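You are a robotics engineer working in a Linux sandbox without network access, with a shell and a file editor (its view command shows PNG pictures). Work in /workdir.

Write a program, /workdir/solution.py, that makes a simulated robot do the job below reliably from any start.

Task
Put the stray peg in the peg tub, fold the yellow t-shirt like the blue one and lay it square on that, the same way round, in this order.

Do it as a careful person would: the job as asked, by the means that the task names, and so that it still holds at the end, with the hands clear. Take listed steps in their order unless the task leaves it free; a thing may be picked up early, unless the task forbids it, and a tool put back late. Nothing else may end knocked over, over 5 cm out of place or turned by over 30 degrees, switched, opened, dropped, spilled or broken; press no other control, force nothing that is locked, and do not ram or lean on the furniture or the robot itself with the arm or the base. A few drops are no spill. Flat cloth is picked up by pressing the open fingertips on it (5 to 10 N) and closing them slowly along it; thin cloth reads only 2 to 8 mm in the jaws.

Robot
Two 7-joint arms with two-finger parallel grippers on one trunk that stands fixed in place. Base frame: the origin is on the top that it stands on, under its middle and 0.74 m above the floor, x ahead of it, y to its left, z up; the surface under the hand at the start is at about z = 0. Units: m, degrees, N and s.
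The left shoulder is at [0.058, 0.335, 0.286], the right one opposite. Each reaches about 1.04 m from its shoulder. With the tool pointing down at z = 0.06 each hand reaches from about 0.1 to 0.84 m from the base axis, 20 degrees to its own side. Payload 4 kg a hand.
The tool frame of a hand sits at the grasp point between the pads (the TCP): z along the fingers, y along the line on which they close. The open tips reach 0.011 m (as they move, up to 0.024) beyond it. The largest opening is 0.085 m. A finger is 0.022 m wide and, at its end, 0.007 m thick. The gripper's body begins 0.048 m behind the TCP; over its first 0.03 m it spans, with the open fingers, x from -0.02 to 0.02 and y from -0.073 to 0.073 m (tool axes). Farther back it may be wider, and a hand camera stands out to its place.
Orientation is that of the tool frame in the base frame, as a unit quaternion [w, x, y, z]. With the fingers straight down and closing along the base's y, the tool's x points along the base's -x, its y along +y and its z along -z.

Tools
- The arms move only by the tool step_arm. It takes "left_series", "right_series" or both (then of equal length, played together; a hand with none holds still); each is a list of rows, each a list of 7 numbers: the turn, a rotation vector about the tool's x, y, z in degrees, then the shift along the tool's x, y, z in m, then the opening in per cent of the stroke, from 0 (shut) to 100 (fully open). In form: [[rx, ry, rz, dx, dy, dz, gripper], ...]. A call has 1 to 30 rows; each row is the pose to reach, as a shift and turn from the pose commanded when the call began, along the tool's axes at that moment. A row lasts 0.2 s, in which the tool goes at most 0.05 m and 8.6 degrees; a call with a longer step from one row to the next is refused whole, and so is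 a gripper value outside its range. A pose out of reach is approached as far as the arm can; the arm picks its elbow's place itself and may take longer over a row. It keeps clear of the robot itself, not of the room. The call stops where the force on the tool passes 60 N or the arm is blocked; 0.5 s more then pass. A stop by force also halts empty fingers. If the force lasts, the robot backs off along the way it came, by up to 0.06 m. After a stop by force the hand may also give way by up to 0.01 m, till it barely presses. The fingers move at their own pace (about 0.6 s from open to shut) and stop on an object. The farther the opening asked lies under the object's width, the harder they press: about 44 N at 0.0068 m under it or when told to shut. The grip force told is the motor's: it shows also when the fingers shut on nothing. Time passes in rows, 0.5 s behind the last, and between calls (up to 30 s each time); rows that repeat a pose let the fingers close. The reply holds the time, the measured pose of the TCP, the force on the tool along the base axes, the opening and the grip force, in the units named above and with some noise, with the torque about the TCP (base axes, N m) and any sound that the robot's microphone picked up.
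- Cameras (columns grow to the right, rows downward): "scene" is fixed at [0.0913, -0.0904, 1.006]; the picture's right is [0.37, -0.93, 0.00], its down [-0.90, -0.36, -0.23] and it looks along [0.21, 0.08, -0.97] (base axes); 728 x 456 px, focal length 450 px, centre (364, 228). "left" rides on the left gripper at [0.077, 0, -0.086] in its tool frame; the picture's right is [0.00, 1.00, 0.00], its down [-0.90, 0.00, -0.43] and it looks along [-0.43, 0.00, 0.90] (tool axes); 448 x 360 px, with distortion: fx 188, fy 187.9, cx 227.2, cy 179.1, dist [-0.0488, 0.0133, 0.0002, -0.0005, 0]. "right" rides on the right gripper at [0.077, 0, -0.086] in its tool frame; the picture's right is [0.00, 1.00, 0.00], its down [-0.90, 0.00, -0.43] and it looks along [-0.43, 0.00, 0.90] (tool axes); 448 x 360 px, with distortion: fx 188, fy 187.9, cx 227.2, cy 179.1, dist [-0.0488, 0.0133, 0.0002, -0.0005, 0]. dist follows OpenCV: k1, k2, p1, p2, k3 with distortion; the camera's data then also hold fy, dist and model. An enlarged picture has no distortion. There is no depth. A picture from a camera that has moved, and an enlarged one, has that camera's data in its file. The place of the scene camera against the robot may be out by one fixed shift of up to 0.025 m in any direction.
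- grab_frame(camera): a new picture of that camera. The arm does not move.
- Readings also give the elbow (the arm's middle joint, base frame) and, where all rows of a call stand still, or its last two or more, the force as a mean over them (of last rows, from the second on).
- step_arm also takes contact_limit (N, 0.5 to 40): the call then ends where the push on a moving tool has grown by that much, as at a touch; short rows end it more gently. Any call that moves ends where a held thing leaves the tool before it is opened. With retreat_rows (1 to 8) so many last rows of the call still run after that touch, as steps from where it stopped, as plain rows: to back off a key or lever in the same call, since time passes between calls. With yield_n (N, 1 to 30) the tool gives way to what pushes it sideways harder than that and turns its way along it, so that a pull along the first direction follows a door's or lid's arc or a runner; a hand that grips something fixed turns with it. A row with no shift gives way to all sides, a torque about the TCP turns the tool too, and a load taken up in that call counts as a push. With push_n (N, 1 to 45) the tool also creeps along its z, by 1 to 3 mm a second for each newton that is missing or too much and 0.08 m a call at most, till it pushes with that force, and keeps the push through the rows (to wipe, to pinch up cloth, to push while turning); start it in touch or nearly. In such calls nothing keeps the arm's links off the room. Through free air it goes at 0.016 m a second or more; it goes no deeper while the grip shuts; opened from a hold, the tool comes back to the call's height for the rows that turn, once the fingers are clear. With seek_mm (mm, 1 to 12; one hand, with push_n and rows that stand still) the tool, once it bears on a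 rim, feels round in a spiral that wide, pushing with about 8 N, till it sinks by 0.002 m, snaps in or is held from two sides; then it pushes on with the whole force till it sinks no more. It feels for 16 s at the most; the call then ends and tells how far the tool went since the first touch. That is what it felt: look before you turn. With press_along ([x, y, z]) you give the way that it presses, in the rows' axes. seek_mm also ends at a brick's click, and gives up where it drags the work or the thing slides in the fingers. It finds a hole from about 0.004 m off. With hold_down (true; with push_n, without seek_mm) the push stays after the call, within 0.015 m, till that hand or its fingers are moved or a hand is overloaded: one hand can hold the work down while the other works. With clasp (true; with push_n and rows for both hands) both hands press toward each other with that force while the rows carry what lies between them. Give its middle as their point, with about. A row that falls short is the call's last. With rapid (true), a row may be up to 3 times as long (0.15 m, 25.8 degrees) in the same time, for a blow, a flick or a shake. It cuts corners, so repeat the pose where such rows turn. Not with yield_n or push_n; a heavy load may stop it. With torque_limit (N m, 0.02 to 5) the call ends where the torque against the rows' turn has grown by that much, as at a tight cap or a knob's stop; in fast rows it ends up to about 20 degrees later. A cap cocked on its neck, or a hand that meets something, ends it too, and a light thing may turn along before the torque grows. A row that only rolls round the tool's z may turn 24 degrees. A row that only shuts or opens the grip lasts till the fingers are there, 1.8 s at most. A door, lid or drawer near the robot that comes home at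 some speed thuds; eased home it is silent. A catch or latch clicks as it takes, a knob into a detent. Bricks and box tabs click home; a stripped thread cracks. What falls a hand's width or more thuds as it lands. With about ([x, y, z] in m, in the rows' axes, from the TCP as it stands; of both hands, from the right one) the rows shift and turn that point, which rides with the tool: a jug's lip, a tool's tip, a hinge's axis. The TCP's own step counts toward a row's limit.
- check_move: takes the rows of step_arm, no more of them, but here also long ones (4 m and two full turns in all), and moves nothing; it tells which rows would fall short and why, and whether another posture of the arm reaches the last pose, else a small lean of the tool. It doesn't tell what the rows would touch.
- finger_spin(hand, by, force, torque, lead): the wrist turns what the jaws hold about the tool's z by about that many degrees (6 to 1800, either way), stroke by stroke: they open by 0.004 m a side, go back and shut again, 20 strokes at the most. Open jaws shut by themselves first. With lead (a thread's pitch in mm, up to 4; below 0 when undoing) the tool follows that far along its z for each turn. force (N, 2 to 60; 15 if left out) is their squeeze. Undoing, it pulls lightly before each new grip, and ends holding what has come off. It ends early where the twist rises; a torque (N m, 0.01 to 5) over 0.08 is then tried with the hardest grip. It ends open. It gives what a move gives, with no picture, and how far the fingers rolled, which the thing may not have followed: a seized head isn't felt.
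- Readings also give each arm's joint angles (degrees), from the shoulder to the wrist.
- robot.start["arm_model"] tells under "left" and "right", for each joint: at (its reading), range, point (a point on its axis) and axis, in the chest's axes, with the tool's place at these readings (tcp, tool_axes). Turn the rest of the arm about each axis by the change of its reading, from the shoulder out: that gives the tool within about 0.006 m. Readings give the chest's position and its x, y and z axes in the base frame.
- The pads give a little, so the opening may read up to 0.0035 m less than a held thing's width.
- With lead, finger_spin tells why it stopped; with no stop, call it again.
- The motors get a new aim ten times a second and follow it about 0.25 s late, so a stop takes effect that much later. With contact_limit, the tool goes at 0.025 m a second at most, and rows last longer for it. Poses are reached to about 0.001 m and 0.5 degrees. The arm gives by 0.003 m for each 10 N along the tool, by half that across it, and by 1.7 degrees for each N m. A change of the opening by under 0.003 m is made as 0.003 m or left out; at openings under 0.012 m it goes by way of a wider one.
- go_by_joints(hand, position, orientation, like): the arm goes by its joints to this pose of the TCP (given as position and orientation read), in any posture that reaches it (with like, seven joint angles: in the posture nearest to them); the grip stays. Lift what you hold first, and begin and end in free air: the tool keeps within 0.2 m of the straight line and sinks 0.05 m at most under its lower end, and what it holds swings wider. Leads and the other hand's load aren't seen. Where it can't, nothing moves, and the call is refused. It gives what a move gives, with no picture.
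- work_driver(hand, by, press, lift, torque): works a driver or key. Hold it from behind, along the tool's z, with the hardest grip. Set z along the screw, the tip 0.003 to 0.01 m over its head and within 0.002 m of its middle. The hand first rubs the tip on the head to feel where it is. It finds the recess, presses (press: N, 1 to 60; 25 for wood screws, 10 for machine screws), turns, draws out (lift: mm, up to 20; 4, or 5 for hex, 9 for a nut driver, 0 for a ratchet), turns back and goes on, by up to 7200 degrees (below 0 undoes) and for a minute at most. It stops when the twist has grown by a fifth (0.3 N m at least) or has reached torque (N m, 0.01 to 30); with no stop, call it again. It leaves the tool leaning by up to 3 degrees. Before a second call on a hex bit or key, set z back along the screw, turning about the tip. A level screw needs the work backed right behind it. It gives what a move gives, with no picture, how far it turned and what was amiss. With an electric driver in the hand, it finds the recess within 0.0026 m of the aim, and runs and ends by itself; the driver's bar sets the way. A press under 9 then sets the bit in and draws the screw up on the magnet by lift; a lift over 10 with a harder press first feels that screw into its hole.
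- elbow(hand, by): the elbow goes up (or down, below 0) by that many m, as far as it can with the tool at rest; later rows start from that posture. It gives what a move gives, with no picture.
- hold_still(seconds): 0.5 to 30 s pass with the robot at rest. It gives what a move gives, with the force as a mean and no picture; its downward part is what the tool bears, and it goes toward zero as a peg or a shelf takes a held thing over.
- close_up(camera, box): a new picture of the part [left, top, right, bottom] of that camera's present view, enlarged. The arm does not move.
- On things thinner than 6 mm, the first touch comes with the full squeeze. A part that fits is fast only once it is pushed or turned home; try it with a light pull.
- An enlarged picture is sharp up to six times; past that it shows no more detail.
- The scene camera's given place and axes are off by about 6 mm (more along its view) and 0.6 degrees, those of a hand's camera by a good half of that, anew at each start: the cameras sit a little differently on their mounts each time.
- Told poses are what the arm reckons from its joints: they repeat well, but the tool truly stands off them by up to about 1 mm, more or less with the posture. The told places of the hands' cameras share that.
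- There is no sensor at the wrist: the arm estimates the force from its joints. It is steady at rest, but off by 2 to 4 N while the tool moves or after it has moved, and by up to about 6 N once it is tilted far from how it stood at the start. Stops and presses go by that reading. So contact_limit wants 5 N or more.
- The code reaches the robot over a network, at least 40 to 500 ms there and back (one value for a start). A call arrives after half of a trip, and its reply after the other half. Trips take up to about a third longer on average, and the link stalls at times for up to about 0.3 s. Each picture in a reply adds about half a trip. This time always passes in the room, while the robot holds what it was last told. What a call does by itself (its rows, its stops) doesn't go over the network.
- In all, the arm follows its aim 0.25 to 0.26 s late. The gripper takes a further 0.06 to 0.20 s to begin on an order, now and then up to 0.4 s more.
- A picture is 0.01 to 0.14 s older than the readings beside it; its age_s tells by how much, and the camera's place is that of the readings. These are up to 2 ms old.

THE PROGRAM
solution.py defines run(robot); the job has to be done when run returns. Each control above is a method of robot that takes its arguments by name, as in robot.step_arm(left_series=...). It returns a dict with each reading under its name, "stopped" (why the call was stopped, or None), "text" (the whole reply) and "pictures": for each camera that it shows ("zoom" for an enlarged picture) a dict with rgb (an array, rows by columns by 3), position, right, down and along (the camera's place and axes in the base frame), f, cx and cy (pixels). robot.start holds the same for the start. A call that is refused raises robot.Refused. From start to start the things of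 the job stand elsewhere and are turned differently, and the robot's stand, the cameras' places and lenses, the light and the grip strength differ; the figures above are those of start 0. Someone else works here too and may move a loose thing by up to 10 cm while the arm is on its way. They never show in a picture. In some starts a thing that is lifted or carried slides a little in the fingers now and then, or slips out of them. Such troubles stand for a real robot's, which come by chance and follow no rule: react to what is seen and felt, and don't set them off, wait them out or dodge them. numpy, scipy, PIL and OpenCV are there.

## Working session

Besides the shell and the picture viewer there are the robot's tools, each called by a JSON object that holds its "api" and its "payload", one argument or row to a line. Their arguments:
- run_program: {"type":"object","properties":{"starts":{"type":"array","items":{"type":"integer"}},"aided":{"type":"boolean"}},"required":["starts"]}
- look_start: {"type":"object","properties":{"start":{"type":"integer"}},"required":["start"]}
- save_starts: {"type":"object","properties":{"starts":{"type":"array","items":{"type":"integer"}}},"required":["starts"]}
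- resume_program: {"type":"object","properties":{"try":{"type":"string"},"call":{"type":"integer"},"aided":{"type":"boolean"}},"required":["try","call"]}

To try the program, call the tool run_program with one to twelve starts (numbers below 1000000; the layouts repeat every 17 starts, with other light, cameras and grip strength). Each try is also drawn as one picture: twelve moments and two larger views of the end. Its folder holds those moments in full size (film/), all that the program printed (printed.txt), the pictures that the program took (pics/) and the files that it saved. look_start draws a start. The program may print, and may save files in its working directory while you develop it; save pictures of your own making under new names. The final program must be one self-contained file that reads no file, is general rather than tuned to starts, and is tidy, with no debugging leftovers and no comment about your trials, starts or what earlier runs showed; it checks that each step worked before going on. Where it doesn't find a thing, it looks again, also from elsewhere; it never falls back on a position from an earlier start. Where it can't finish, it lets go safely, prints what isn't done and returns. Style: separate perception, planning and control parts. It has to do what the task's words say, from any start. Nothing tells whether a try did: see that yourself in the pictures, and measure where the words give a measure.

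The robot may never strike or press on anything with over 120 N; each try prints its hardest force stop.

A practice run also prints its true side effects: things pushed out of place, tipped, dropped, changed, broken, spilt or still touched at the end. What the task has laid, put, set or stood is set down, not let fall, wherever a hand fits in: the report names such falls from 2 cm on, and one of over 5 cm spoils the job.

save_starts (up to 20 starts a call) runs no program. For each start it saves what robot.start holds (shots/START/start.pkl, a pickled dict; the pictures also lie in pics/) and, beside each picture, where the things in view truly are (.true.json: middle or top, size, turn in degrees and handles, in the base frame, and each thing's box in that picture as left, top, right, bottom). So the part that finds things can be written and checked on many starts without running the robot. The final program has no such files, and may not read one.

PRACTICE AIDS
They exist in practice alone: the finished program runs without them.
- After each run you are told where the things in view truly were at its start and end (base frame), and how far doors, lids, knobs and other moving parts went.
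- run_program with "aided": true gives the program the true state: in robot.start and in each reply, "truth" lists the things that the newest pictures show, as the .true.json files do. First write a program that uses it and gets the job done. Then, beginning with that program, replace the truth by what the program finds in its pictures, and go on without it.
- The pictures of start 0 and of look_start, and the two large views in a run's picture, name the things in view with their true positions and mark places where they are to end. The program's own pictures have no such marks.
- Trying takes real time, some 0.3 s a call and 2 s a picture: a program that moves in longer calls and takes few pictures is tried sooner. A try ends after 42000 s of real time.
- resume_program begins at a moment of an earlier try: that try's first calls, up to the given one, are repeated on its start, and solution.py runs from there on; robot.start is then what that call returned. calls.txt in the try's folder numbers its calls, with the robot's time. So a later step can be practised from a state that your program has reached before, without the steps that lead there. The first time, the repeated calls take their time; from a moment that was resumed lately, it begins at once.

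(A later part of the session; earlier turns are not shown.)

View /workdir/pics/a.png

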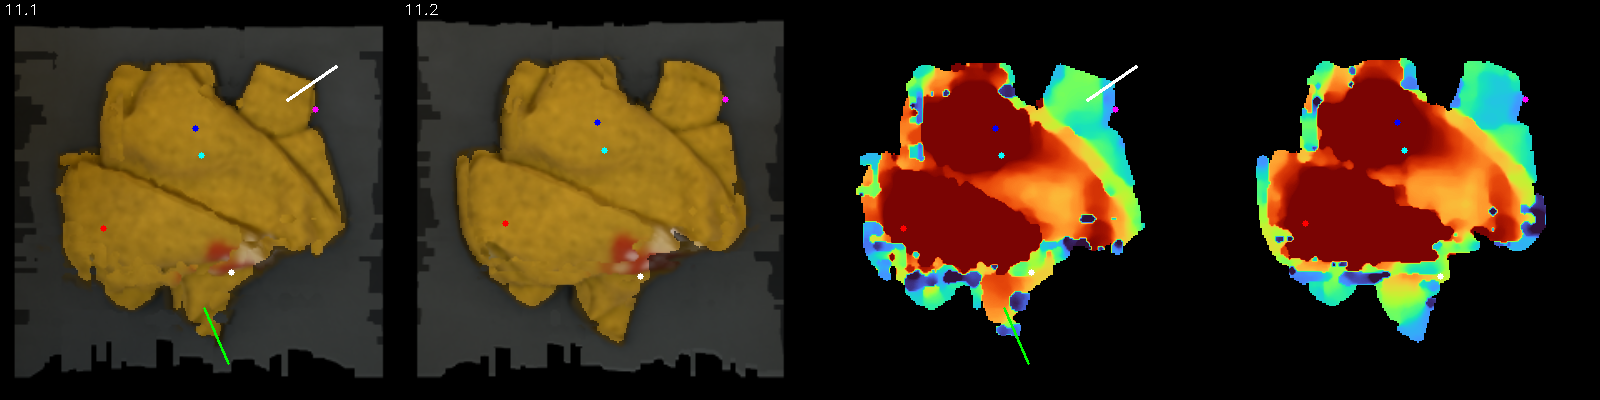

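```bash
cd /workdir; wc -l src/* dev/*.py | tail -60; cat src/00_head.py src/10_camera.py
```

```text
   160 src/00_head.py
   135 src/10_camera.py
   165 src/11_relief.py
   113 src/12_things.py
    35 src/13_shirt.py
    66 src/20_reach.py
    93 src/21_spread.py
   126 src/30_control.py
    32 src/31_eyes.py
   177 src/40_job.py
   136 src/41_cloth.py
    34 src/dbg.py
    14 dev/e1.py
    31 dev/e2.py
    27 dev/e3.py
    18 dev/e4.py
    11 dev/e5.py
    14 dev/e6.py
    16 dev/e7.py
     6 dev/ed.py
    26 dev/env.py
    22 dev/kin.py
    27 dev/layouts.py
    62 dev/lib0.py
   157 dev/lib1.py
    11 dev/pics.py
    22 dev/s1.py
     4 dev/s2.py
    18 dev/s3.py
    13 dev/s4.py
    29 dev/see.py
    49 dev/st1.py
    19 dev/t1.py
    24 dev/t2.py
    30 dev/t3.py
    16 dev/t4.py
    17 dev/t5.py
    16 dev/t6.py
    21 dev/t7.py
    62 dev/tv.py
    33 dev/viz.py
  2087 total
"""Put the stray peg in its tub, then fold the yellow t-shirt like the blue one and lay it on that.

Parts: geometry, perception, planning, control, and the job itself. Units are metres and degrees,
in the robot's base frame.
"""
import itertools
from dataclasses import dataclass, field, replace
from functools import cached_property

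import cv2
import numpy as np
from scipy import ndimage
from scipy.optimize import least_squares
from scipy.spatial.transform import Rotation


# ======================================================================================
# Geometry
# ======================================================================================

HANDS = ("left", "right")
OTHER = {"left": "right", "right": "left"}
OUTWARD = {"left": 1, "right": -1}
SHOULDER = {"left": np.array([0.06, 0.335, 0.286]), "right": np.array([0.06, -0.335, 0.286])}
UPPER_ARM, FOREARM, HAND_LENGTH = 0.421, 0.314, 0.31
STROKE = 0.085


class Failure(Exception):
    """The job cannot go on."""


def vec(*values):
    return np.array(values, float)


def at(xy, z):
    return vec(xy[0], xy[1], z)


def length(v):
    return np.linalg.norm(v, axis=-1)


def unit(v):
    return np.asarray(v, float) / np.maximum(length(v), 1e-9)[..., None]


def wrap(angle):
    return (angle + 180) % 360 - 180


def bearing(v):
    return float(np.degrees(np.arctan2(v[1], v[0])))


def heading(angle):
    return vec(np.cos(np.radians(angle)), np.sin(np.radians(angle)))


def left_of(v):
    return vec(-v[1], v[0])


def excess(x):
    return np.maximum(x, 0)


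@dataclass
class Frame:
    """A place on the table with a direction; local coordinates are (ahead, to the left)."""
    origin: np.ndarray
    angle: float

    @property
    def axes(self):
        return np.array([heading(self.angle), heading(self.angle + 90)])

    def world(self, local):
        return self.origin + np.asarray(local) @ self.axes

    def local(self, world):
        return (np.asarray(world) - self.origin) @ self.axes.T


@dataclass
class Box(Frame):
    """A rectangular thing on the table; size is (along its direction, across it)."""
    size: np.ndarray
    top: float = 0.0

    def distance(self, points):
        """Distance of points from the outline, below zero inside."""
        d = np.abs(self.local(points)) - self.size / 2
        return length(excess(d)) + np.minimum(d.max(-1), 0)


@dataclass
class Pose:
    """A hand's pose. side is the bearing of its camera from the TCP; lean is the tilt of the
    fingers from straight down, as a vector toward where their tips point."""
    p: np.ndarray
    side: float
    lean: np.ndarray
    gap: float

    @property
    def rotation(self):
        return tilt(self.lean) * Rotation.from_euler("xz", [180, self.side], degrees=True)

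    def toward(self, other, t):
        return Pose(self.p + (other.p - self.p) * t, self.side + (other.side - self.side) * t,
                    self.lean + (other.lean - self.lean) * t, other.gap)


def tilt(lean):
    return Rotation.from_rotvec(lean @ vec([0, -1, 0], [1, 0, 0]), degrees=True)


def finger_axis(lean):
    angle = np.radians(length(lean))[..., None]
    return np.concatenate([np.radians(lean) * np.sinc(angle / np.pi), -np.cos(angle)], -1)


def arm_points(hand, p, lean):
    """Elbow and wrist of an arm that holds its elbow high."""
    wrist = p - HAND_LENGTH * finger_axis(lean)
    span = length(wrist - SHOULDER[hand])[..., None]
    along = (wrist - SHOULDER[hand]) / span
    cosine = np.clip((UPPER_ARM ** 2 + span ** 2 - FOREARM ** 2) / (2 * UPPER_ARM * span), -1, 1)
    up = unit(vec(0, 0, 1) - along[..., 2:] * along)
    return SHOULDER[hand] + UPPER_ARM * (cosine * along + np.sqrt(1 - cosine ** 2) * up), wrist


def arm_strain(hand, p, lean):
    """Zero where the arm reaches the pose with ease, else a measure of how far it is from that."""
    elbow, wrist = arm_points(hand, p, lean)
    span = length(wrist - SHOULDER[hand])
    bend = np.degrees(np.arccos(np.clip((unit(wrist - elbow) * finger_axis(lean)).sum(-1), -1, 1)))
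    cramped = excess(0.27 - span) + excess(span - 0.71) + excess(-0.08 - elbow[..., 0])
    if hand == "right":
        cramped = cramped + excess(np.minimum(-0.365, p[..., 1] - 0.02) - elbow[..., 1])
    return 200 * cramped + excess(bend - 106) + excess(22 - bend)


LEANS = np.array([v for v in itertools.product(np.arange(-72.0, 73, 2), repeat=2) if np.hypot(*v) <= 72])


def easy_lean(hand, p, wish=(0, 0)):
    """The lean nearest to the wish with which the arm reaches p."""
    wish = np.array(wish, float)
    if arm_strain(hand, p, wish) == 0:
        return wish
    return LEANS[np.argmin(20 * arm_strain(hand, p, LEANS) + length(LEANS - wish))]


def neutral_side(hand, p, lean):
    """The side in the middle of the wrist's range of roll."""
    out = p - HAND_LENGTH * finger_axis(lean) - SHOULDER[hand]
    return np.degrees(np.arctan2(out[..., 1], out[..., 0]))


# ======================================================================================
# Perception: cameras
# ======================================================================================

@dataclass
class View:
    """A picture of a hand's camera; axes holds the picture's right, down and along."""
    hand: str
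    rgb: np.ndarray
    position: np.ndarray
    axes: np.ndarray
    focal: np.ndarray
    centre: np.ndarray
    distortion: np.ndarray

    @classmethod
    def of(cls, hand, picture):
        axes = np.array([picture[k] for k in ("right", "down", "along")], float)
        return cls(hand, np.asarray(picture["rgb"]), np.array(picture["position"], float), axes,
                   vec(picture["f"], picture.get("fy", picture["f"])), vec(picture["cx"], picture["cy"]),
                   np.array(picture.get("dist", np.zeros(5)), float))

    def balanced(self, gains):
        return replace(self, rgb=np.minimum(self.rgb * gains, 255).astype("f4"))

    def corrected(self, mounting):
        """The view once its camera's mounting error (a shift and a turn) is allowed for."""
        error = mounting[self.hand]
        return replace(self, position=self.position + error[:3] @ self.axes,
                       axes=Rotation.from_rotvec(error[3:], degrees=True).as_matrix() @ self.axes)

    def project(self, points):
        q = (points - self.position) @ self.axes.T
        xy = q[..., :2] / np.maximum(q[..., 2:], 1e-3)
        if self.distortion.any():
            k1, k2, p1, p2, k3 = self.distortion
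            r = np.minimum((xy * xy).sum(-1, keepdims=True), 4)
            xy = xy * (1 + r * (k1 + r * (k2 + r * k3)) + 2 * (xy @ vec(p2, p1))[..., None]) + r * vec(p2, p1)
        return xy * self.focal + self.centre

    def sample(self, image, points):
        """What the image, or a map made of it, holds where the points show."""
        return cv2.remap(image, self.project(points).astype("f4"), None, cv2.INTER_CUBIC)

    def shows(self, points):
        """Which points lie in the picture and above the part of it that the fingers hide."""
        pixel, q = self.project(points), (points - self.position) @ self.axes.T
        inside = (pixel > 1).all(-1) & (pixel < vec(*self.rgb.shape[1::-1]) - 2).all(-1)
        return inside & (q[..., 1] < 0.13 * q[..., 2])


@dataclass
class Grid:
    """A raster over the table, seen from above with x up and y to the left."""
    corner: np.ndarray
    shape: tuple
    cell: float

    @classmethod
    def over(cls, low, high, cell):
        return cls(np.array(high, float), tuple(np.ceil(np.subtract(high, low) / cell).astype(int)), cell)

    def place(self, index):
        return self.corner - self.cell * np.asarray(index, float)

    def index(self, xy):
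        return (self.corner - np.asarray(xy)) / self.cell

    @cached_property
    def cells(self):
        return self.place(np.moveaxis(np.indices(self.shape), 0, -1))

    def points(self, z=0.0):
        return np.dstack([self.cells, np.full(self.shape, z)])

    def read(self, image, xy):
        index = np.moveaxis(self.index(xy), -1, 0)
        return ndimage.map_coordinates(image.astype("f4", copy=False), index, order=1, mode="nearest")


def log_grey(rgb):
    return np.log(rgb.astype("f4") @ np.array([0.5, 0.4, 0.1], "f4") + 10)


def blur(image, sigma):
    return cv2.GaussianBlur(np.asarray(image, "f4"), (0, 0), sigma)


def spots(view, grid, z):
    """Distinctive spots of a view: their rays in the camera's axes, rough places and descriptors."""
    points = grid.points(z)
    grey = view.sample(log_grey(view.rgb), points)
    colours = Colours(np.clip(view.sample(view.rgb, points), 0, 255))
    seen = morph(view.shows(points), cv2.MORPH_ERODE, 7) & morph(~colours.grey, cv2.MORPH_OPEN, 2)
    detail = blur(grey, 0.8) - blur(grey, 8)
    detail = np.clip(128 + 45 * detail / np.sqrt(blur(detail ** 2, 10) + 0.04 ** 2), 0, 255)
    found, descriptors = cv2.SIFT_create(contrastThreshold=0.03).detectAndCompute(detail.astype("u1"), seen.astype("u1"))
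    if len(found) < 2:
        return None
    places = grid.place([k.pt[::-1] for k in found])
    rays = unit(np.c_[places, np.full(len(places), z)] - view.position) @ view.axes.T
    return rays, places, descriptors


def calibrate(views, grid):
    """Both cameras' mounting errors: those with which rays to the same spots meet best."""
    found = [spots(v, grid, 0.02) for v in views]
    pairs = []
    for i, j in itertools.combinations([k for k, f in enumerate(found) if f], 2):
        (rays_i, places_i, marks_i), (rays_j, places_j, marks_j) = found[i], found[j]
        if length(views[i].position - views[j].position) < 0.05:
            continue
        near = (length(places_i[:, None] - places_j) < 0.05).astype("u1")
        matches = [m for m in cv2.BFMatcher().knnMatch(marks_i, marks_j, 2, mask=near) if len(m) == 2]
        good = [a for a, b in matches if a.distance < min(0.75 * b.distance, 260)]
        if len(good) >= 5:
            pairs.append((i, j, rays_i[[m.queryIdx for m in good]], rays_j[[m.trainIdx for m in good]]))
    spread = vec(0.0035, 0.0035, 0.0045, 0.3, 0.3, 0.3)

    def mounting(x):
        return dict(zip(HANDS, x.reshape(2, 6) * spread))

    def misses(x):
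        fixed = [v.corrected(mounting(x)) for v in views]
        return np.concatenate([[]] + [unit(np.cross(a @ fixed[i].axes, b @ fixed[j].axes))
                                      @ (fixed[i].position - fixed[j].position) for i, j, a, b in pairs])

    x = np.zeros(12)
    for scale in (0.008, 0.004, 0.002, 0.001, 0.001, 0.001):
        weights = 1 / (1 + (misses(x) / scale) ** 2) / (2 * scale)
        x = least_squares(lambda y: np.r_[weights * misses(y), y], x, method="lm").x
    log('calib', [(i, j, len(a)) for i, j, a, b in pairs], np.round(x, 1), 'inl', (abs(misses(x)) < .0015).sum(), len(misses(x)), np.median(abs(misses(x))))  # DBG
    return mounting(x)
```

```bash
cd /workdir; cat src/11_relief.py src/12_things.py src/13_shirt.py
```

```text
# ======================================================================================
# Perception: the table from above
# ======================================================================================

TABLE_GREY = vec(130, 124, 104)


class Colours:
    """Sorts the pixels of a balanced picture by what they may show."""

    def __init__(self, rgb):
        self.rgb = blur(rgb, 0.7) + 4
        r, g, b = np.moveaxis(self.rgb, -1, 0)
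        self.warm, self.deep = np.log(r / g), np.log(g / b)
        self.yellow = ((self.deep + (g - b) / 100 > 1.5) & (self.warm > 0.08 * self.deep)
                       & (self.warm < 0.28 + 0.11 * self.deep))
        self.red = self.warm > 0.42 + 0.3 * self.deep
        self.blue = (self.warm < -0.15) & (self.deep < 0.15)
        self.grey = (np.abs(self.warm - 0.22 * self.deep) < 0.14) & (self.deep < 0.9) & (g > 45) & ~self.yellow


def disc(radius):
    size = 2 * int(round(radius)) + 1
    return cv2.getStructuringElement(cv2.MORPH_ELLIPSE, (size, size))


def morph(mask, operation, radius):
    return cv2.morphologyEx(mask.astype("u1"), operation, disc(radius)) > 0


def blobs(mask, least=1):
    """The connected parts of a mask with at least so many cells, largest first."""
    _, labels, stats, _ = cv2.connectedComponentsWithStats(mask.astype("u1"))
    sizes = stats[:, cv2.CC_STAT_AREA]
    return [labels == k for k in np.argsort(-sizes) if k and sizes[k] >= least]


def largest(mask):
    parts = blobs(mask)
    return parts[0] if parts else np.zeros_like(mask)


def enclosing_box(grid, mask, top=0.0):
    """The smallest box round a mask, directed along its longer side."""
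    middle, size, angle = cv2.minAreaRect(np.argwhere(mask).astype("f4"))
    size = (np.array(size) + 1) * grid.cell
    return Box(grid.place(middle), angle + 90 * (size[1] > size[0]), np.sort(size)[::-1], top)


@dataclass
class Plate:
    """What a camera sees from one place (eye), drawn as if all of it lay on the table."""
    grid: Grid
    rgb: np.ndarray
    seen: np.ndarray
    eye: np.ndarray

    @classmethod
    def of(cls, views, grid):
        """Join views from one place; close-ups count for more than the whole picture."""
        points = grid.points()
        total, weights = np.zeros(points.shape, "f4"), np.zeros(grid.shape, "f4")
        for view in views:
            pixel = length(view.position - points.mean((0, 1))) / view.focal[0]
            sharp = blur(view.rgb, max(0.3, 0.45 * grid.cell / pixel))
            inside = cv2.distanceTransform(view.shows(points).astype("u1"), cv2.DIST_L2, 3)
            weight = np.minimum(inside, 5) * (view.focal[0] / 200) ** 6
            total += weight[..., None] * view.sample(sharp, points)
            weights += weight
        return cls(grid, np.clip(total / np.maximum(weights, 1e-6)[..., None], 0, 255), weights > 0, views[0].position)

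    def lifted(self, image, grid, z):
        """An image of this plate drawn on another grid, as if all of it lay at the height z."""
        stretch = np.asarray(self.eye[2] / (self.eye[2] - z))[..., None]
        index = self.grid.index(self.eye[:2] + (grid.cells - self.eye[:2]) * stretch)
        return cv2.remap(np.asarray(image, "f4"), index[..., ::-1].astype("f4"), None, cv2.INTER_LINEAR)


@dataclass
class Relief:
    """Where a cloth lies, how high it is there, and how it looks from straight above."""
    grid: Grid
    mask: np.ndarray
    height: np.ndarray
    rgb: np.ndarray

    @property
    def area(self):
        return self.mask.sum() * self.grid.cell ** 2

    @property
    def points(self):
        return self.grid.cells[self.mask]

    def outline(self, step=0.003):
        """Evenly spaced points along the edge, counter-clockwise."""
        contours, _ = cv2.findContours(self.mask.astype("u1"), cv2.RETR_EXTERNAL, cv2.CHAIN_APPROX_NONE)
        edge = self.grid.place(max(contours, key=len)[:, 0, ::-1])
        edge = ndimage.gaussian_filter1d(edge, 1.5, axis=0, mode="wrap")
        edge = np.vstack([edge, edge[:1]])
        run = np.r_[0, np.cumsum(length(np.diff(edge, axis=0)))]
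        return np.stack([np.interp(np.arange(0, run[-1], step), run, e) for e in edge.T], -1)


def smoothed_costs(costs, step, jump):
    """Sum the costs of the levels along rows and columns, with penalties for changing level."""
    total = np.zeros_like(costs)
    for axis, way in itertools.product((1, 2), (1, -1)):
        run = np.zeros_like(np.moveaxis(costs, axis, 0)[0])
        for cost, out in zip(np.moveaxis(costs, axis, 0)[::way], np.moveaxis(total, axis, 0)[::way]):
            run -= run.min(0)
            best = np.minimum(run, jump)
            best[1:] = np.minimum(best[1:], run[:-1] + step)
            best[:-1] = np.minimum(best[:-1], run[1:] + step)
            run = cost + best
            out += run
    return total


def weave(plate, mask):
    """The fine pattern of the cloth in the mask, as far as it changes from left to right."""
    inner = morph(mask, cv2.MORPH_ERODE, 1).astype("f4")

    def mean(image, across, along):
        total, weight = (cv2.GaussianBlur(i, (0, 0), across, sigmaY=along) for i in (image * inner, inner))
        return total / (weight + 1e-4)

    grey = log_grey(plate.rgb)
    detail = (mean(grey, 0.7, 0.7) - mean(grey, 2.5, 0.7)) * inner
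    return detail / np.sqrt(mean(detail ** 2, 2, 2) + 1e-6)


def relief_of(plates, masks, highest):
    """Measure a cloth that shows in the masks of two plates, by matching its weave level by level."""
    base = plates[0].grid
    places = base.cells[masks[0] & masks[1]]
    grid = Grid.over(places.min(0) - 0.03, places.max(0) + 0.03, base.cell)
    layers = [np.dstack([weave(p, m), m]) for p, m in zip(plates, masks)]
    levels = np.arange(-0.007, highest, 0.002)
    costs = np.empty((len(levels), *grid.shape), "f4")
    for k, z in enumerate(levels):
        a, b = (p.lifted(layer, grid, z) for p, layer in zip(plates, layers))
        costs[k] = 0.15 * np.maximum(a[..., 1], b[..., 1]) - blur(a[..., 0] * b[..., 0], 1.8)
    costs = smoothed_costs(costs, 0.3, 3.5)
    best = costs.argmin(0).clip(1, len(levels) - 2)
    below, here, above = (np.take_along_axis(costs, best[None] + k, 0)[0] for k in (-1, 0, 1))
    height = levels[best] + 0.002 * np.clip(0.5 * (below - above) / (below - 2 * here + above + 1e-6), -1, 1)
    height = cv2.medianBlur(height.astype("f4"), 5)
    mask = np.logical_and(*(p.lifted(m, grid, height) > 0.5 for p, m in zip(plates, masks)))
    mask = ndimage.binary_fill_holes(largest(morph(mask, cv2.MORPH_OPEN, 2)))
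    return Relief(grid, mask, height, sum(p.lifted(p.rgb, grid, height) for p in plates) / 2)


def shirt_mask(plate):
    """Where the yellow shirt shows, its print included."""
    colours, cell = Colours(plate.rgb), plate.grid.cell
    shirt = largest(morph(colours.yellow & plate.seen, cv2.MORPH_OPEN, 0.003 / cell))
    for patch in blobs(colours.red & morph(shirt, cv2.MORPH_CLOSE, 0.03 / cell), 10):
        rim = morph(patch, cv2.MORPH_DILATE, 0.006 / cell) & ~patch
        if shirt[rim].mean() > 0.3 and patch.sum() * cell ** 2 < 0.003:
            shirt |= patch
    shirt |= (colours.rgb.min(-1) > 150) & morph(shirt, cv2.MORPH_CLOSE, 0.012 / cell)
    return ndimage.binary_fill_holes(morph(shirt, cv2.MORPH_CLOSE, 0.003 / cell))


def colour_gains(plates):
    """Factors for red, green and blue that give the table its usual grey in a camera's pictures."""
    table = np.concatenate([p.rgb[largest(Colours(p.rgb).grey & p.seen)] for p in plates])
    return TABLE_GREY / np.median(table, 0) if len(table) > 1000 else np.ones(3)


def table_top(plates):
    """The part of the table that the plates show, as a box; its edges run along the base's axes."""
    grid = plates[0].grid
    top = largest(sum(morph(Colours(p.rgb).grey & p.seen, cv2.MORPH_OPEN, 0.012 / grid.cell) for p in plates) > 0)
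    x, y = np.where(top, np.moveaxis(grid.cells, -1, 0), np.nan)
    columns, rows = top.any(0), top.any(1)
    low = vec(-0.1, np.median(np.nanmin(y[rows], 1)))
    high = vec(np.median(np.nanmax(x[:, columns], 0)), np.percentile(np.nanmax(y[rows], 1), 75))
    return Box((low + high) / 2, 0.0, high - low)


def find_box(plate, table, colour, top, sides):
    """The largest thing of a colour that shows whole and whose sides lie in the given range."""
    grid = plate.grid
    mask = plate.lifted(getattr(Colours(plate.rgb), colour), grid, top) > 0.5
    seen = morph(plate.lifted(plate.seen, grid, top) > 0.5, cv2.MORPH_ERODE, 2)
    mask = morph(mask & (table.distance(grid.cells) < 0.02), cv2.MORPH_CLOSE, 0.004 / grid.cell)
    for part in blobs(morph(ndimage.binary_fill_holes(mask), cv2.MORPH_OPEN, 0.008 / grid.cell), 20):
        box = enclosing_box(grid, part, top)
        fills = part.sum() * grid.cell ** 2 > 0.72 * box.size.prod()
        if fills and seen[part].all() and sides[0] < box.size[1] and box.size[0] < sides[1]:
            return box
    return None


def find_tub(plate, table):
    return find_box(plate, table, "red", 0.04, (0.07, 0.2))


def find_tub_below(plate, known):
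    """The tub seen from close above, where the fingers may hide a part of it, or None."""
    grid = plate.grid
    red = plate.lifted(Colours(plate.rgb).red & plate.seen, grid, known.top) > 0.5
    red = largest(morph(ndimage.binary_fill_holes(morph(red, cv2.MORPH_CLOSE, 8)), cv2.MORPH_OPEN, 6))
    if red.sum() * grid.cell ** 2 < 0.55 * known.size.prod():
        return None
    box = enclosing_box(grid, red, known.top)
    hidden = morph(plate.lifted(plate.seen, grid, known.top) < 0.5, cv2.MORPH_DILATE, 4) & red
    options = []
    for angle in (box.angle, box.angle + 90):
        frame = Frame(box.origin, angle)
        extent = np.ptp(frame.local(grid.cells[red]), axis=0)
        toward = frame.local(grid.cells[hidden]).mean(0) if hidden.any() else np.zeros(2)
        missing = (known.size - extent) * (np.abs(toward) > 0.25 * extent)
        misfit = np.abs(known.size - extent - excess(missing)).max() + 0.1 * excess(missing).sum()
        options.append((misfit, angle, frame.world(np.sign(toward) * excess(missing) / 2)))
    misfit, angle, origin = min(options, key=lambda option: option[0])
    return Box(origin, angle, known.size, known.top) if misfit < 0.022 else None


def find_pile(plate, table):
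    return find_box(plate, table, "blue", 0.04, (0.15, 0.32))


def slim_things(grid, mask, allowed):
    """The peg-shaped parts of a mask that lie wholly where they are allowed to, each with its box."""
    mask = morph(morph(mask, cv2.MORPH_CLOSE, 0.003 / grid.cell), cv2.MORPH_OPEN, 0.003 / grid.cell)
    for part in blobs(mask, 0.0005 / grid.cell ** 2):
        box = enclosing_box(grid, part, 0.01)
        fills = part.sum() * grid.cell ** 2 > 0.6 * box.size.prod()
        if fills and allowed[part].all() and 0.055 < box.size[0] < 0.1 and 0.008 < box.size[1] < 0.032:
            yield part, replace(box, angle=bearing(np.linalg.eigh(np.cov(grid.cells[part].T))[1][:, 1]))


def find_peg(plate, table):
    """The wooden peg where it lies on the bare table, or None."""
    grid, colours = plate.grid, Colours(plate.lifted(plate.rgb, plate.grid, 0.007))
    tone = colours.warm - 0.2 * colours.deep
    cloth = morph(morph(colours.yellow | colours.red | colours.blue, cv2.MORPH_OPEN, 0.005 / grid.cell),
                  cv2.MORPH_DILATE, 0.003 / grid.cell)
    bare = (colours.grey & plate.seen).astype("f4")
    around = blur(tone * bare, 0.025 / grid.cell) / (blur(bare, 0.025 / grid.cell) + 1e-4)
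    allowed = morph(plate.seen, cv2.MORPH_ERODE, 0.008 / grid.cell) & (table.distance(grid.cells) < 0)
    for part, box in slim_things(grid, (tone > around + 0.07) & ~cloth, allowed):
        rim = np.abs(box.distance(grid.cells) - 0.009) < 0.003
        if colours.grey[rim].mean() > 0.6 and np.median((tone - around)[part]) > 0.11:
            return box
    return None


def peg_in_tub(plate, tub):
    """Whether something peg-shaped, yellower than the tub, lies in it."""
    grid, colours = plate.grid, Colours(plate.rgb)
    inside = tub.distance(grid.cells) < -0.004
    tone = plate.lifted(colours.warm - 0.6 * colours.deep, grid, 0.012)
    return any(True for _ in slim_things(grid, inside & (tone < np.median(tone[inside]) - 0.15), inside))


def measure_pile(plates):
    """The top shirt of the pile as a box directed from its collar to its fold, or None."""
    masks = [ndimage.binary_fill_holes(largest(morph(Colours(p.rgb).blue & p.seen, cv2.MORPH_CLOSE, 2)))
             for p in plates]
    if (masks[0] & masks[1]).sum() < 1000:
        return None
    relief = relief_of(plates, masks, 0.09)
    top = float(np.median(relief.height[relief.mask]))
    grid = relief.grid
    face = largest(np.logical_and(*(p.lifted(m, grid, top - 0.004) > 0.5 for p, m in zip(plates, masks))))
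    box = enclosing_box(grid, face, top)
    along, across = box.local(grid.cells[face]).T
    middle = np.abs(across) < 0.02
    if along[middle].max() < -along[middle].min():
        box = replace(box, angle=wrap(box.angle + 180))
    whole = all(morph(p.seen, cv2.MORPH_ERODE, 3)[m].all() for p, m in zip(plates, masks))
    return box if whole and 0.15 < box.size[1] and box.size[0] < 0.32 else None


# ======================================================================================
# Perception: how the shirt lies
# ======================================================================================

@dataclass
class Spot:
    """A place on the shirt's edge to pinch, with the direction from there into the cloth."""
    xy: np.ndarray
    inward: np.ndarray
    merit: float = 0.0


def edge_spots(relief):
    """Every point of the outline, with a merit that is high at thin, sharp corners."""
    grid, outline = relief.grid, relief.outline()
    mask = relief.mask.astype("f4")
    reach = 0.016 / grid.cell
    cover = blur(mask, reach)
    thickness = grid.read(blur(np.clip(relief.height, 0, 0.05) * mask, reach), outline) / grid.read(cover, outline)
    inward = unit(np.stack([-grid.read(g, outline) for g in np.gradient(cover)], -1))
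    sharp = 0.5 - grid.read(cover, outline)
    exposed = 0.5 - grid.read(blur(mask, 2.5 * reach), outline)
    merit = 2 * sharp + 2 * exposed - excess(thickness - 0.006) / 0.03
    return [Spot(*values) for values in zip(outline, inward, merit)]


def corners(relief):
    """The best corners of the outline, best first."""
    found = []
    for spot in sorted(edge_spots(relief), key=lambda s: -s.merit):
        if len(found) < 9 and all(length(spot.xy - other.xy) > 0.055 for other in found):
            found.append(spot)
    return found
```

```bash
cd /workdir; cat src/20_reach.py src/21_spread.py src/30_control.py
```

```text
# ======================================================================================
# Planning: where the hands fit
# ======================================================================================

STANDS = np.array([[0, 0, 0.048], [0.06, 0.335, 0.055], [0.06, -0.335, 0.055]])  # x, y and radius
HAND_BALLS = np.array([[0, 0.02, -0.015, 0.02], [0, -0.02, -0.015, 0.02], [0, 0.036, -0.06, 0.028],
                       [0, -0.036, -0.06, 0.028], [0.078, 0, -0.092, 0.028], [0, 0, -0.12, 0.043],
                       [0, 0, -0.18, 0.046], [0, 0, -0.24, 0.048], [0, 0, -0.3, 0.052]])  # tool frame
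ROLL_RANGE = 158


@dataclass
class Layout:
    """What stands on the table and has to be kept clear of."""
    table: Box
    tub: Box
    pile: Box

    @property
    def edge(self):
        return self.table.origin[0] + self.table.size[0] / 2

    def from_things(self, points):
        return np.minimum(self.tub.distance(points), self.pile.distance(points))

    @staticmethod
    def from_robot(points):
        return (length(points[..., None, :] - STANDS[:, :2]) - STANDS[:, 2]).min(-1)


def balls(hand, pose):
    """Centres and radii of balls that cover a hand and its forearm."""
    elbow, wrist = arm_points(hand, pose.p, pose.lean)
    forearm = np.linspace(wrist, elbow, 5, axis=-2)[..., 1:, :]
    held = pose.p + HAND_BALLS[:, :3] @ np.swapaxes(pose.rotation.as_matrix(), -1, -2)
    return np.concatenate([held, forearm], -2), np.r_[HAND_BALLS[:, 3], np.full(4, 0.055)]


def room_between(poses):
    """The distance between the two arms at these poses."""
    (a, radii_a), (b, radii_b) = (balls(h, poses[h]) for h in HANDS)
    return (length(a[:, None] - b) - radii_a[:, None] - radii_b).min()


def awkwardness(hand, pose):
    """Zero for a pose that suits the arm and is clear of the robot's stands; about 1 where it fails."""
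    centres, radii = balls(hand, pose)
    room = Layout.from_robot(centres[..., :2]) - radii + excess(centres[..., 2] - 0.36)
    roll = np.abs(pose.side - neutral_side(hand, pose.p, pose.lean))
    return (arm_strain(hand, pose.p, pose.lean) / 4 + excess(0.015 - room.min(-1)) / 0.015
            + excess(roll - ROLL_RANGE + 12) / 12)


def grasp_poses(hand, p, closing, gap):
    """Both ways to stand at p with the fingers closing along a bearing, as upright as there is room
    for; each with a cost. A lean along the closing line lifts one fingertip, so it costs more."""
    leans = LEANS[length(LEANS) <= 50]
    neutral = neutral_side(hand, p, vec(0, 0))
    ways = []
    for side in neutral + wrap(closing + vec(90, -90) - neutral):
        cost = (length(leans) / 80 + np.abs(leans @ heading(closing)) / 20
                + 3 * awkwardness(hand, Pose(p, side, leans, gap)))
        ways.append((cost.min(), Pose(p, side, leans[np.argmin(cost)], gap)))
    return ways


# ======================================================================================
# Planning: spreading the shirt
# ======================================================================================

PINCH_GAP, TIP_ON_TABLE = 0.045, 0.0235
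HANG_HEIGHT = 0.46


def hanging_length(span):
    """About how far the shirt hangs down from hands that hold it stretched this far apart."""
    return float(np.clip(0.57 - 0.53 * span, 0.3, 0.5))


def footprint(span):
    """Points round the room that the shirt takes once laid, from the hands to its far end."""
    half, long = max(span / 2, 0.15) if span else 0.09, hanging_length(span)
    side = np.linspace((0, half), (long, min(half, 0.19)), 8)
    return np.vstack([side, side * (1, -1), np.linspace(side[-1], side[-1] * (1, -1), 5), [(0, 0)]])


def laying_place(layout, span, room, hands=HANDS):
    """Where the hands end a lay toward the robot: the frame's direction points along the shirt."""
    x, y, angle = (g.reshape(-1, 1) for g in np.meshgrid(np.arange(0.09, 0.36, 0.01), np.arange(-0.16, 0.3, 0.01),
                                                          np.radians(np.arange(-35, 36, 5))))

    def placed(points):
        return np.stack([x + points[:, 0] * np.cos(angle) - points[:, 1] * np.sin(angle),
                         y + points[:, 0] * np.sin(angle) + points[:, 1] * np.cos(angle)], -1)

    cloth, tips = placed(room), placed(np.array([(0, OUTWARD[h] * span / 2) for h in hands]))
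    shoulders = np.array([SHOULDER[h][:2] for h in hands])
    cost = ((excess(0.045 - layout.from_things(cloth)) ** 2).max(1) * 1500
            + (excess(0.02 - layout.from_robot(cloth)) ** 2).max(1) * 2500
            + (excess(cloth[..., 0] - layout.edge + 0.035) ** 2).max(1) * 700
            + excess(0.05 - layout.from_things(tips)).sum(1) * 150
            + excess(0.075 - layout.from_robot(tips)).sum(1) * 150
            + (excess(0.25 - length(tips - shoulders)) ** 2).sum(1) * 60
            + 2.5 * angle[:, 0] ** 2 + 2 * np.abs(y[:, 0] - 0.06) - 1.5 * x[:, 0])
    best = np.argmin(cost)
    return Frame(vec(x[best, 0], y[best, 0]), float(np.degrees(angle[best, 0])))


def can_pinch(layout, spot):
    """Whether the open fingers fit there, on the table and clear of other things."""
    tips = spot.xy + np.outer((-1, 1), spot.inward) * PINCH_GAP / 2
    return layout.from_things(tips).min() > 0.016 and layout.from_robot(tips).min() > 0.03


@dataclass
class Hold:
    """Poses in which both hands pinch, and how far the line between them then has to turn."""
    pinches: dict
    turn: float
    cost: float


def plan_hold(spots):
    """How the hands pinch their spots so that they can then be lifted side by side."""
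    turn = wrap(90 - bearing(spots["left"].xy - spots["right"].xy))
    ways = [grasp_poses(h, at(spots[h].xy, TIP_ON_TABLE), bearing(spots[h].inward), PINCH_GAP) for h in HANDS]
    holds = []
    for pair in itertools.product(*ways):
        poses = {h: way[1] for h, way in zip(HANDS, pair)}
        span = length(poses["left"].p - poses["right"].p)
        hung = {h: Pose(vec(0.4, 0.08 + OUTWARD[h] * span / 2, 0.2), q.side + turn, vec(0, 0), 0) for h, q in poses.items()}
        cost = (sum(way[0] for way in pair) + excess(0.02 - min(room_between(poses), room_between(hung))) / 0.005
                + sum(excess(abs(q.side - OUTWARD[h] * -20) - 120) / 60 for h, q in hung.items())
                + (turn / 110) ** 4)
        holds.append(Hold(poses, turn, float(cost)))
    return min(holds, key=lambda hold: hold.cost)


def pair_merit(relief, a, b, held):
    """How much a hold at two corners promises to open the shirt."""
    span = length(a.xy - b.xy)
    beyond = ((relief.points - a.xy) @ left_of(b.xy - a.xy) > 0).mean()
    again = sum(any(length(s.xy - xy) < 0.05 for xy in held) for s in (a, b))
    return (a.merit + b.merit + 0.5 * min(a.merit, b.merit) + 3 * min(span, 0.3) - 10 * excess(0.16 - span)
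            - 1.5 * min(beyond, 1 - beyond) - (0, 0.1, 1.2)[again])


def opening_holds(layout, relief, held):
    """Holds at pairs of the shirt's corners, the most promising first."""
    spots = [s for s in corners(relief) if can_pinch(layout, s)]
    pairs = sorted(((pair_merit(relief, a, b, held), a, b) for a, b in itertools.combinations(spots, 2)),
                   key=lambda pair: -pair[0])
    holds = []
    for merit, a, b in pairs[:6]:
        hold = min((plan_hold(dict(zip(HANDS, order))) for order in ((a, b), (b, a))), key=lambda h: h.cost)
        holds.append(replace(hold, cost=0.3 * hold.cost - merit))
    return sorted(holds, key=lambda hold: hold.cost)


# ======================================================================================
# Control
# ======================================================================================

@dataclass
class To:
    """A waypoint; what is left out stays as it is. Without a lean, the hand leans as near to the
    wish as its arm allows. It takes at least so many rows of at most that step to get there."""
    p: np.ndarray = None
    side: float = None
    lean: np.ndarray = None
    gap: float = None
    wish: tuple = (0, 0)
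    rows: int = 1
    step: float = None

    def after(self, hand, pose):
        lean = self.lean
        if lean is None:
            lean = pose.lean if self.p is None else easy_lean(hand, self.p, self.wish)
        return Pose(pose.p if self.p is None else self.p, pose.side if self.side is None else self.side,
                    np.array(lean, float), pose.gap if self.gap is None else self.gap)


def joined(stages):
    """One set of ways from several that follow each other."""
    return {hand: [w for stage in stages for w in stage[hand]] for hand in stages[0]}


class Arms:
    """Moves both hands through waypoints given in the base frame."""

    def __init__(self, robot):
        self.robot = robot
        self.state = robot.hold_still(seconds=0.5)
        self.aim = {h: self.measured(h, self.gap(h) if self.gap(h) > 0.015 else 0.0) for h in HANDS}

    def position(self, hand):
        return np.array(self.state[hand + "_position"])

    def gap(self, hand):
        return self.state[hand + "_finger_gap"]

    def force(self, hand):
        return np.array(self.state[hand + "_contact_force"])

    def measured(self, hand, gap):
        rotation = Rotation.from_quat(np.roll(self.state[hand + "_orientation"], -1))
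        fingers = rotation.apply([0, 0, 1.0])
        lean = unit(fingers[:2]) * np.degrees(np.arccos(np.clip(-fingers[2], -1, 1)))
        side = bearing((tilt(lean).inv() * rotation).apply([1.0, 0, 0]))
        roll = -OUTWARD[hand] * self.state[hand + "_joint angles"][6]
        about = neutral_side(hand, self.position(hand), lean) + roll
        return Pose(self.position(hand), about + wrap(side - about), lean, gap)

    def rows(self, ways, fast):
        """The poses, row by row, that take the hands through their waypoints in step."""
        now = {h: self.aim[h] for h in ways}
        rows = {h: [] for h in ways}
        for stage in itertools.zip_longest(*ways.values(), fillvalue=To()):
            goals = {h: w.after(h, now[h]) for h, w in zip(ways, stage)}
            count = 1
            for h, w in zip(ways, stage):
                turn = np.hypot(goals[h].side - now[h].side, length(goals[h].lean - now[h].lean))
                count = max(count, w.rows, np.ceil(turn / (22 if fast else 7.5)),
                            np.ceil(length(goals[h].p - now[h].p) / (w.step or (0.12 if fast else 0.045))))
            for h in ways:
                rows[h] += [now[h].toward(goals[h], (k + 1) / count) for k in range(int(count))]
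            now = goals
        return rows

    def series(self, rows):
        """Rows of poses as the steps from the present aim that the robot takes."""
        out = {}
        for hand, poses in rows.items():
            origin, back = self.aim[hand].p, self.aim[hand].rotation.inv()
            out[hand + "_series"] = [[*(back * q.rotation).as_rotvec(degrees=True).tolist(),
                                      *back.apply(q.p - origin).tolist(),
                                      float(min(100, 100 * q.gap / STROKE))] for q in poses]
        return out

    def move(self, ways, fast=False, **options):
        """Take each hand of ways through its waypoints; tell whether all were reached."""
        rows = self.rows(ways, fast)
        if fast:
            options["rapid"] = True
        for first in range(0, len(next(iter(rows.values()))), 30):
            part = {h: poses[first:first + 30] for h, poses in rows.items()}
            self.state = self.robot.step_arm(**self.series(part), **options)
            short = bool(self.state["stopped"]) or "out of reach" in self.state["text"]
            for h, poses in part.items():
                self.aim[h] = self.measured(h, poses[-1].gap) if short else poses[-1]
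            note(self, list(part))  # DBG
            if short:
                return False
        return True

    def reaches(self, ways):
        """Whether the robot finds every waypoint in reach; nothing moves."""
        rows = self.rows(ways, True)
        stride = -(-len(next(iter(rows.values()))) // 30)
        try:
            reply = self.robot.check_move(**self.series({h: r[::-stride][::-1] for h, r in rows.items()}))
        except self.robot.Refused:
            return True
        if "fall short" in reply["text"]: log('  check:', reply['text'][:200])  # DBG
        return "fall short" not in reply["text"]

    def straighten(self, hand):
        """Bring an elbow that has swung aside back over the line from the shoulder to the wrist."""
        joints = self.state[hand + "_joint angles"]
        if abs(joints[2]) < 20:
            return
        aim = self.aim[hand]
        try:
            self.state = self.robot.go_by_joints(
                hand=hand, position=aim.p.tolist(), orientation=np.roll(aim.rotation.as_quat(), 1).tolist(),
                like=[joints[0] - joints[2], joints[1], 0.0, joints[3], 0.0, joints[5], joints[6]])
        except self.robot.Refused as refusal:  # DBG
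            log('refused', refusal); return  # DBG
        except self.robot.Refused:
            return
        self.aim[hand] = self.measured(hand, aim.gap)
        log('  straighten', hand, joints, self.state[hand + "_joint angles"]); note(self, [hand])  # DBG
```

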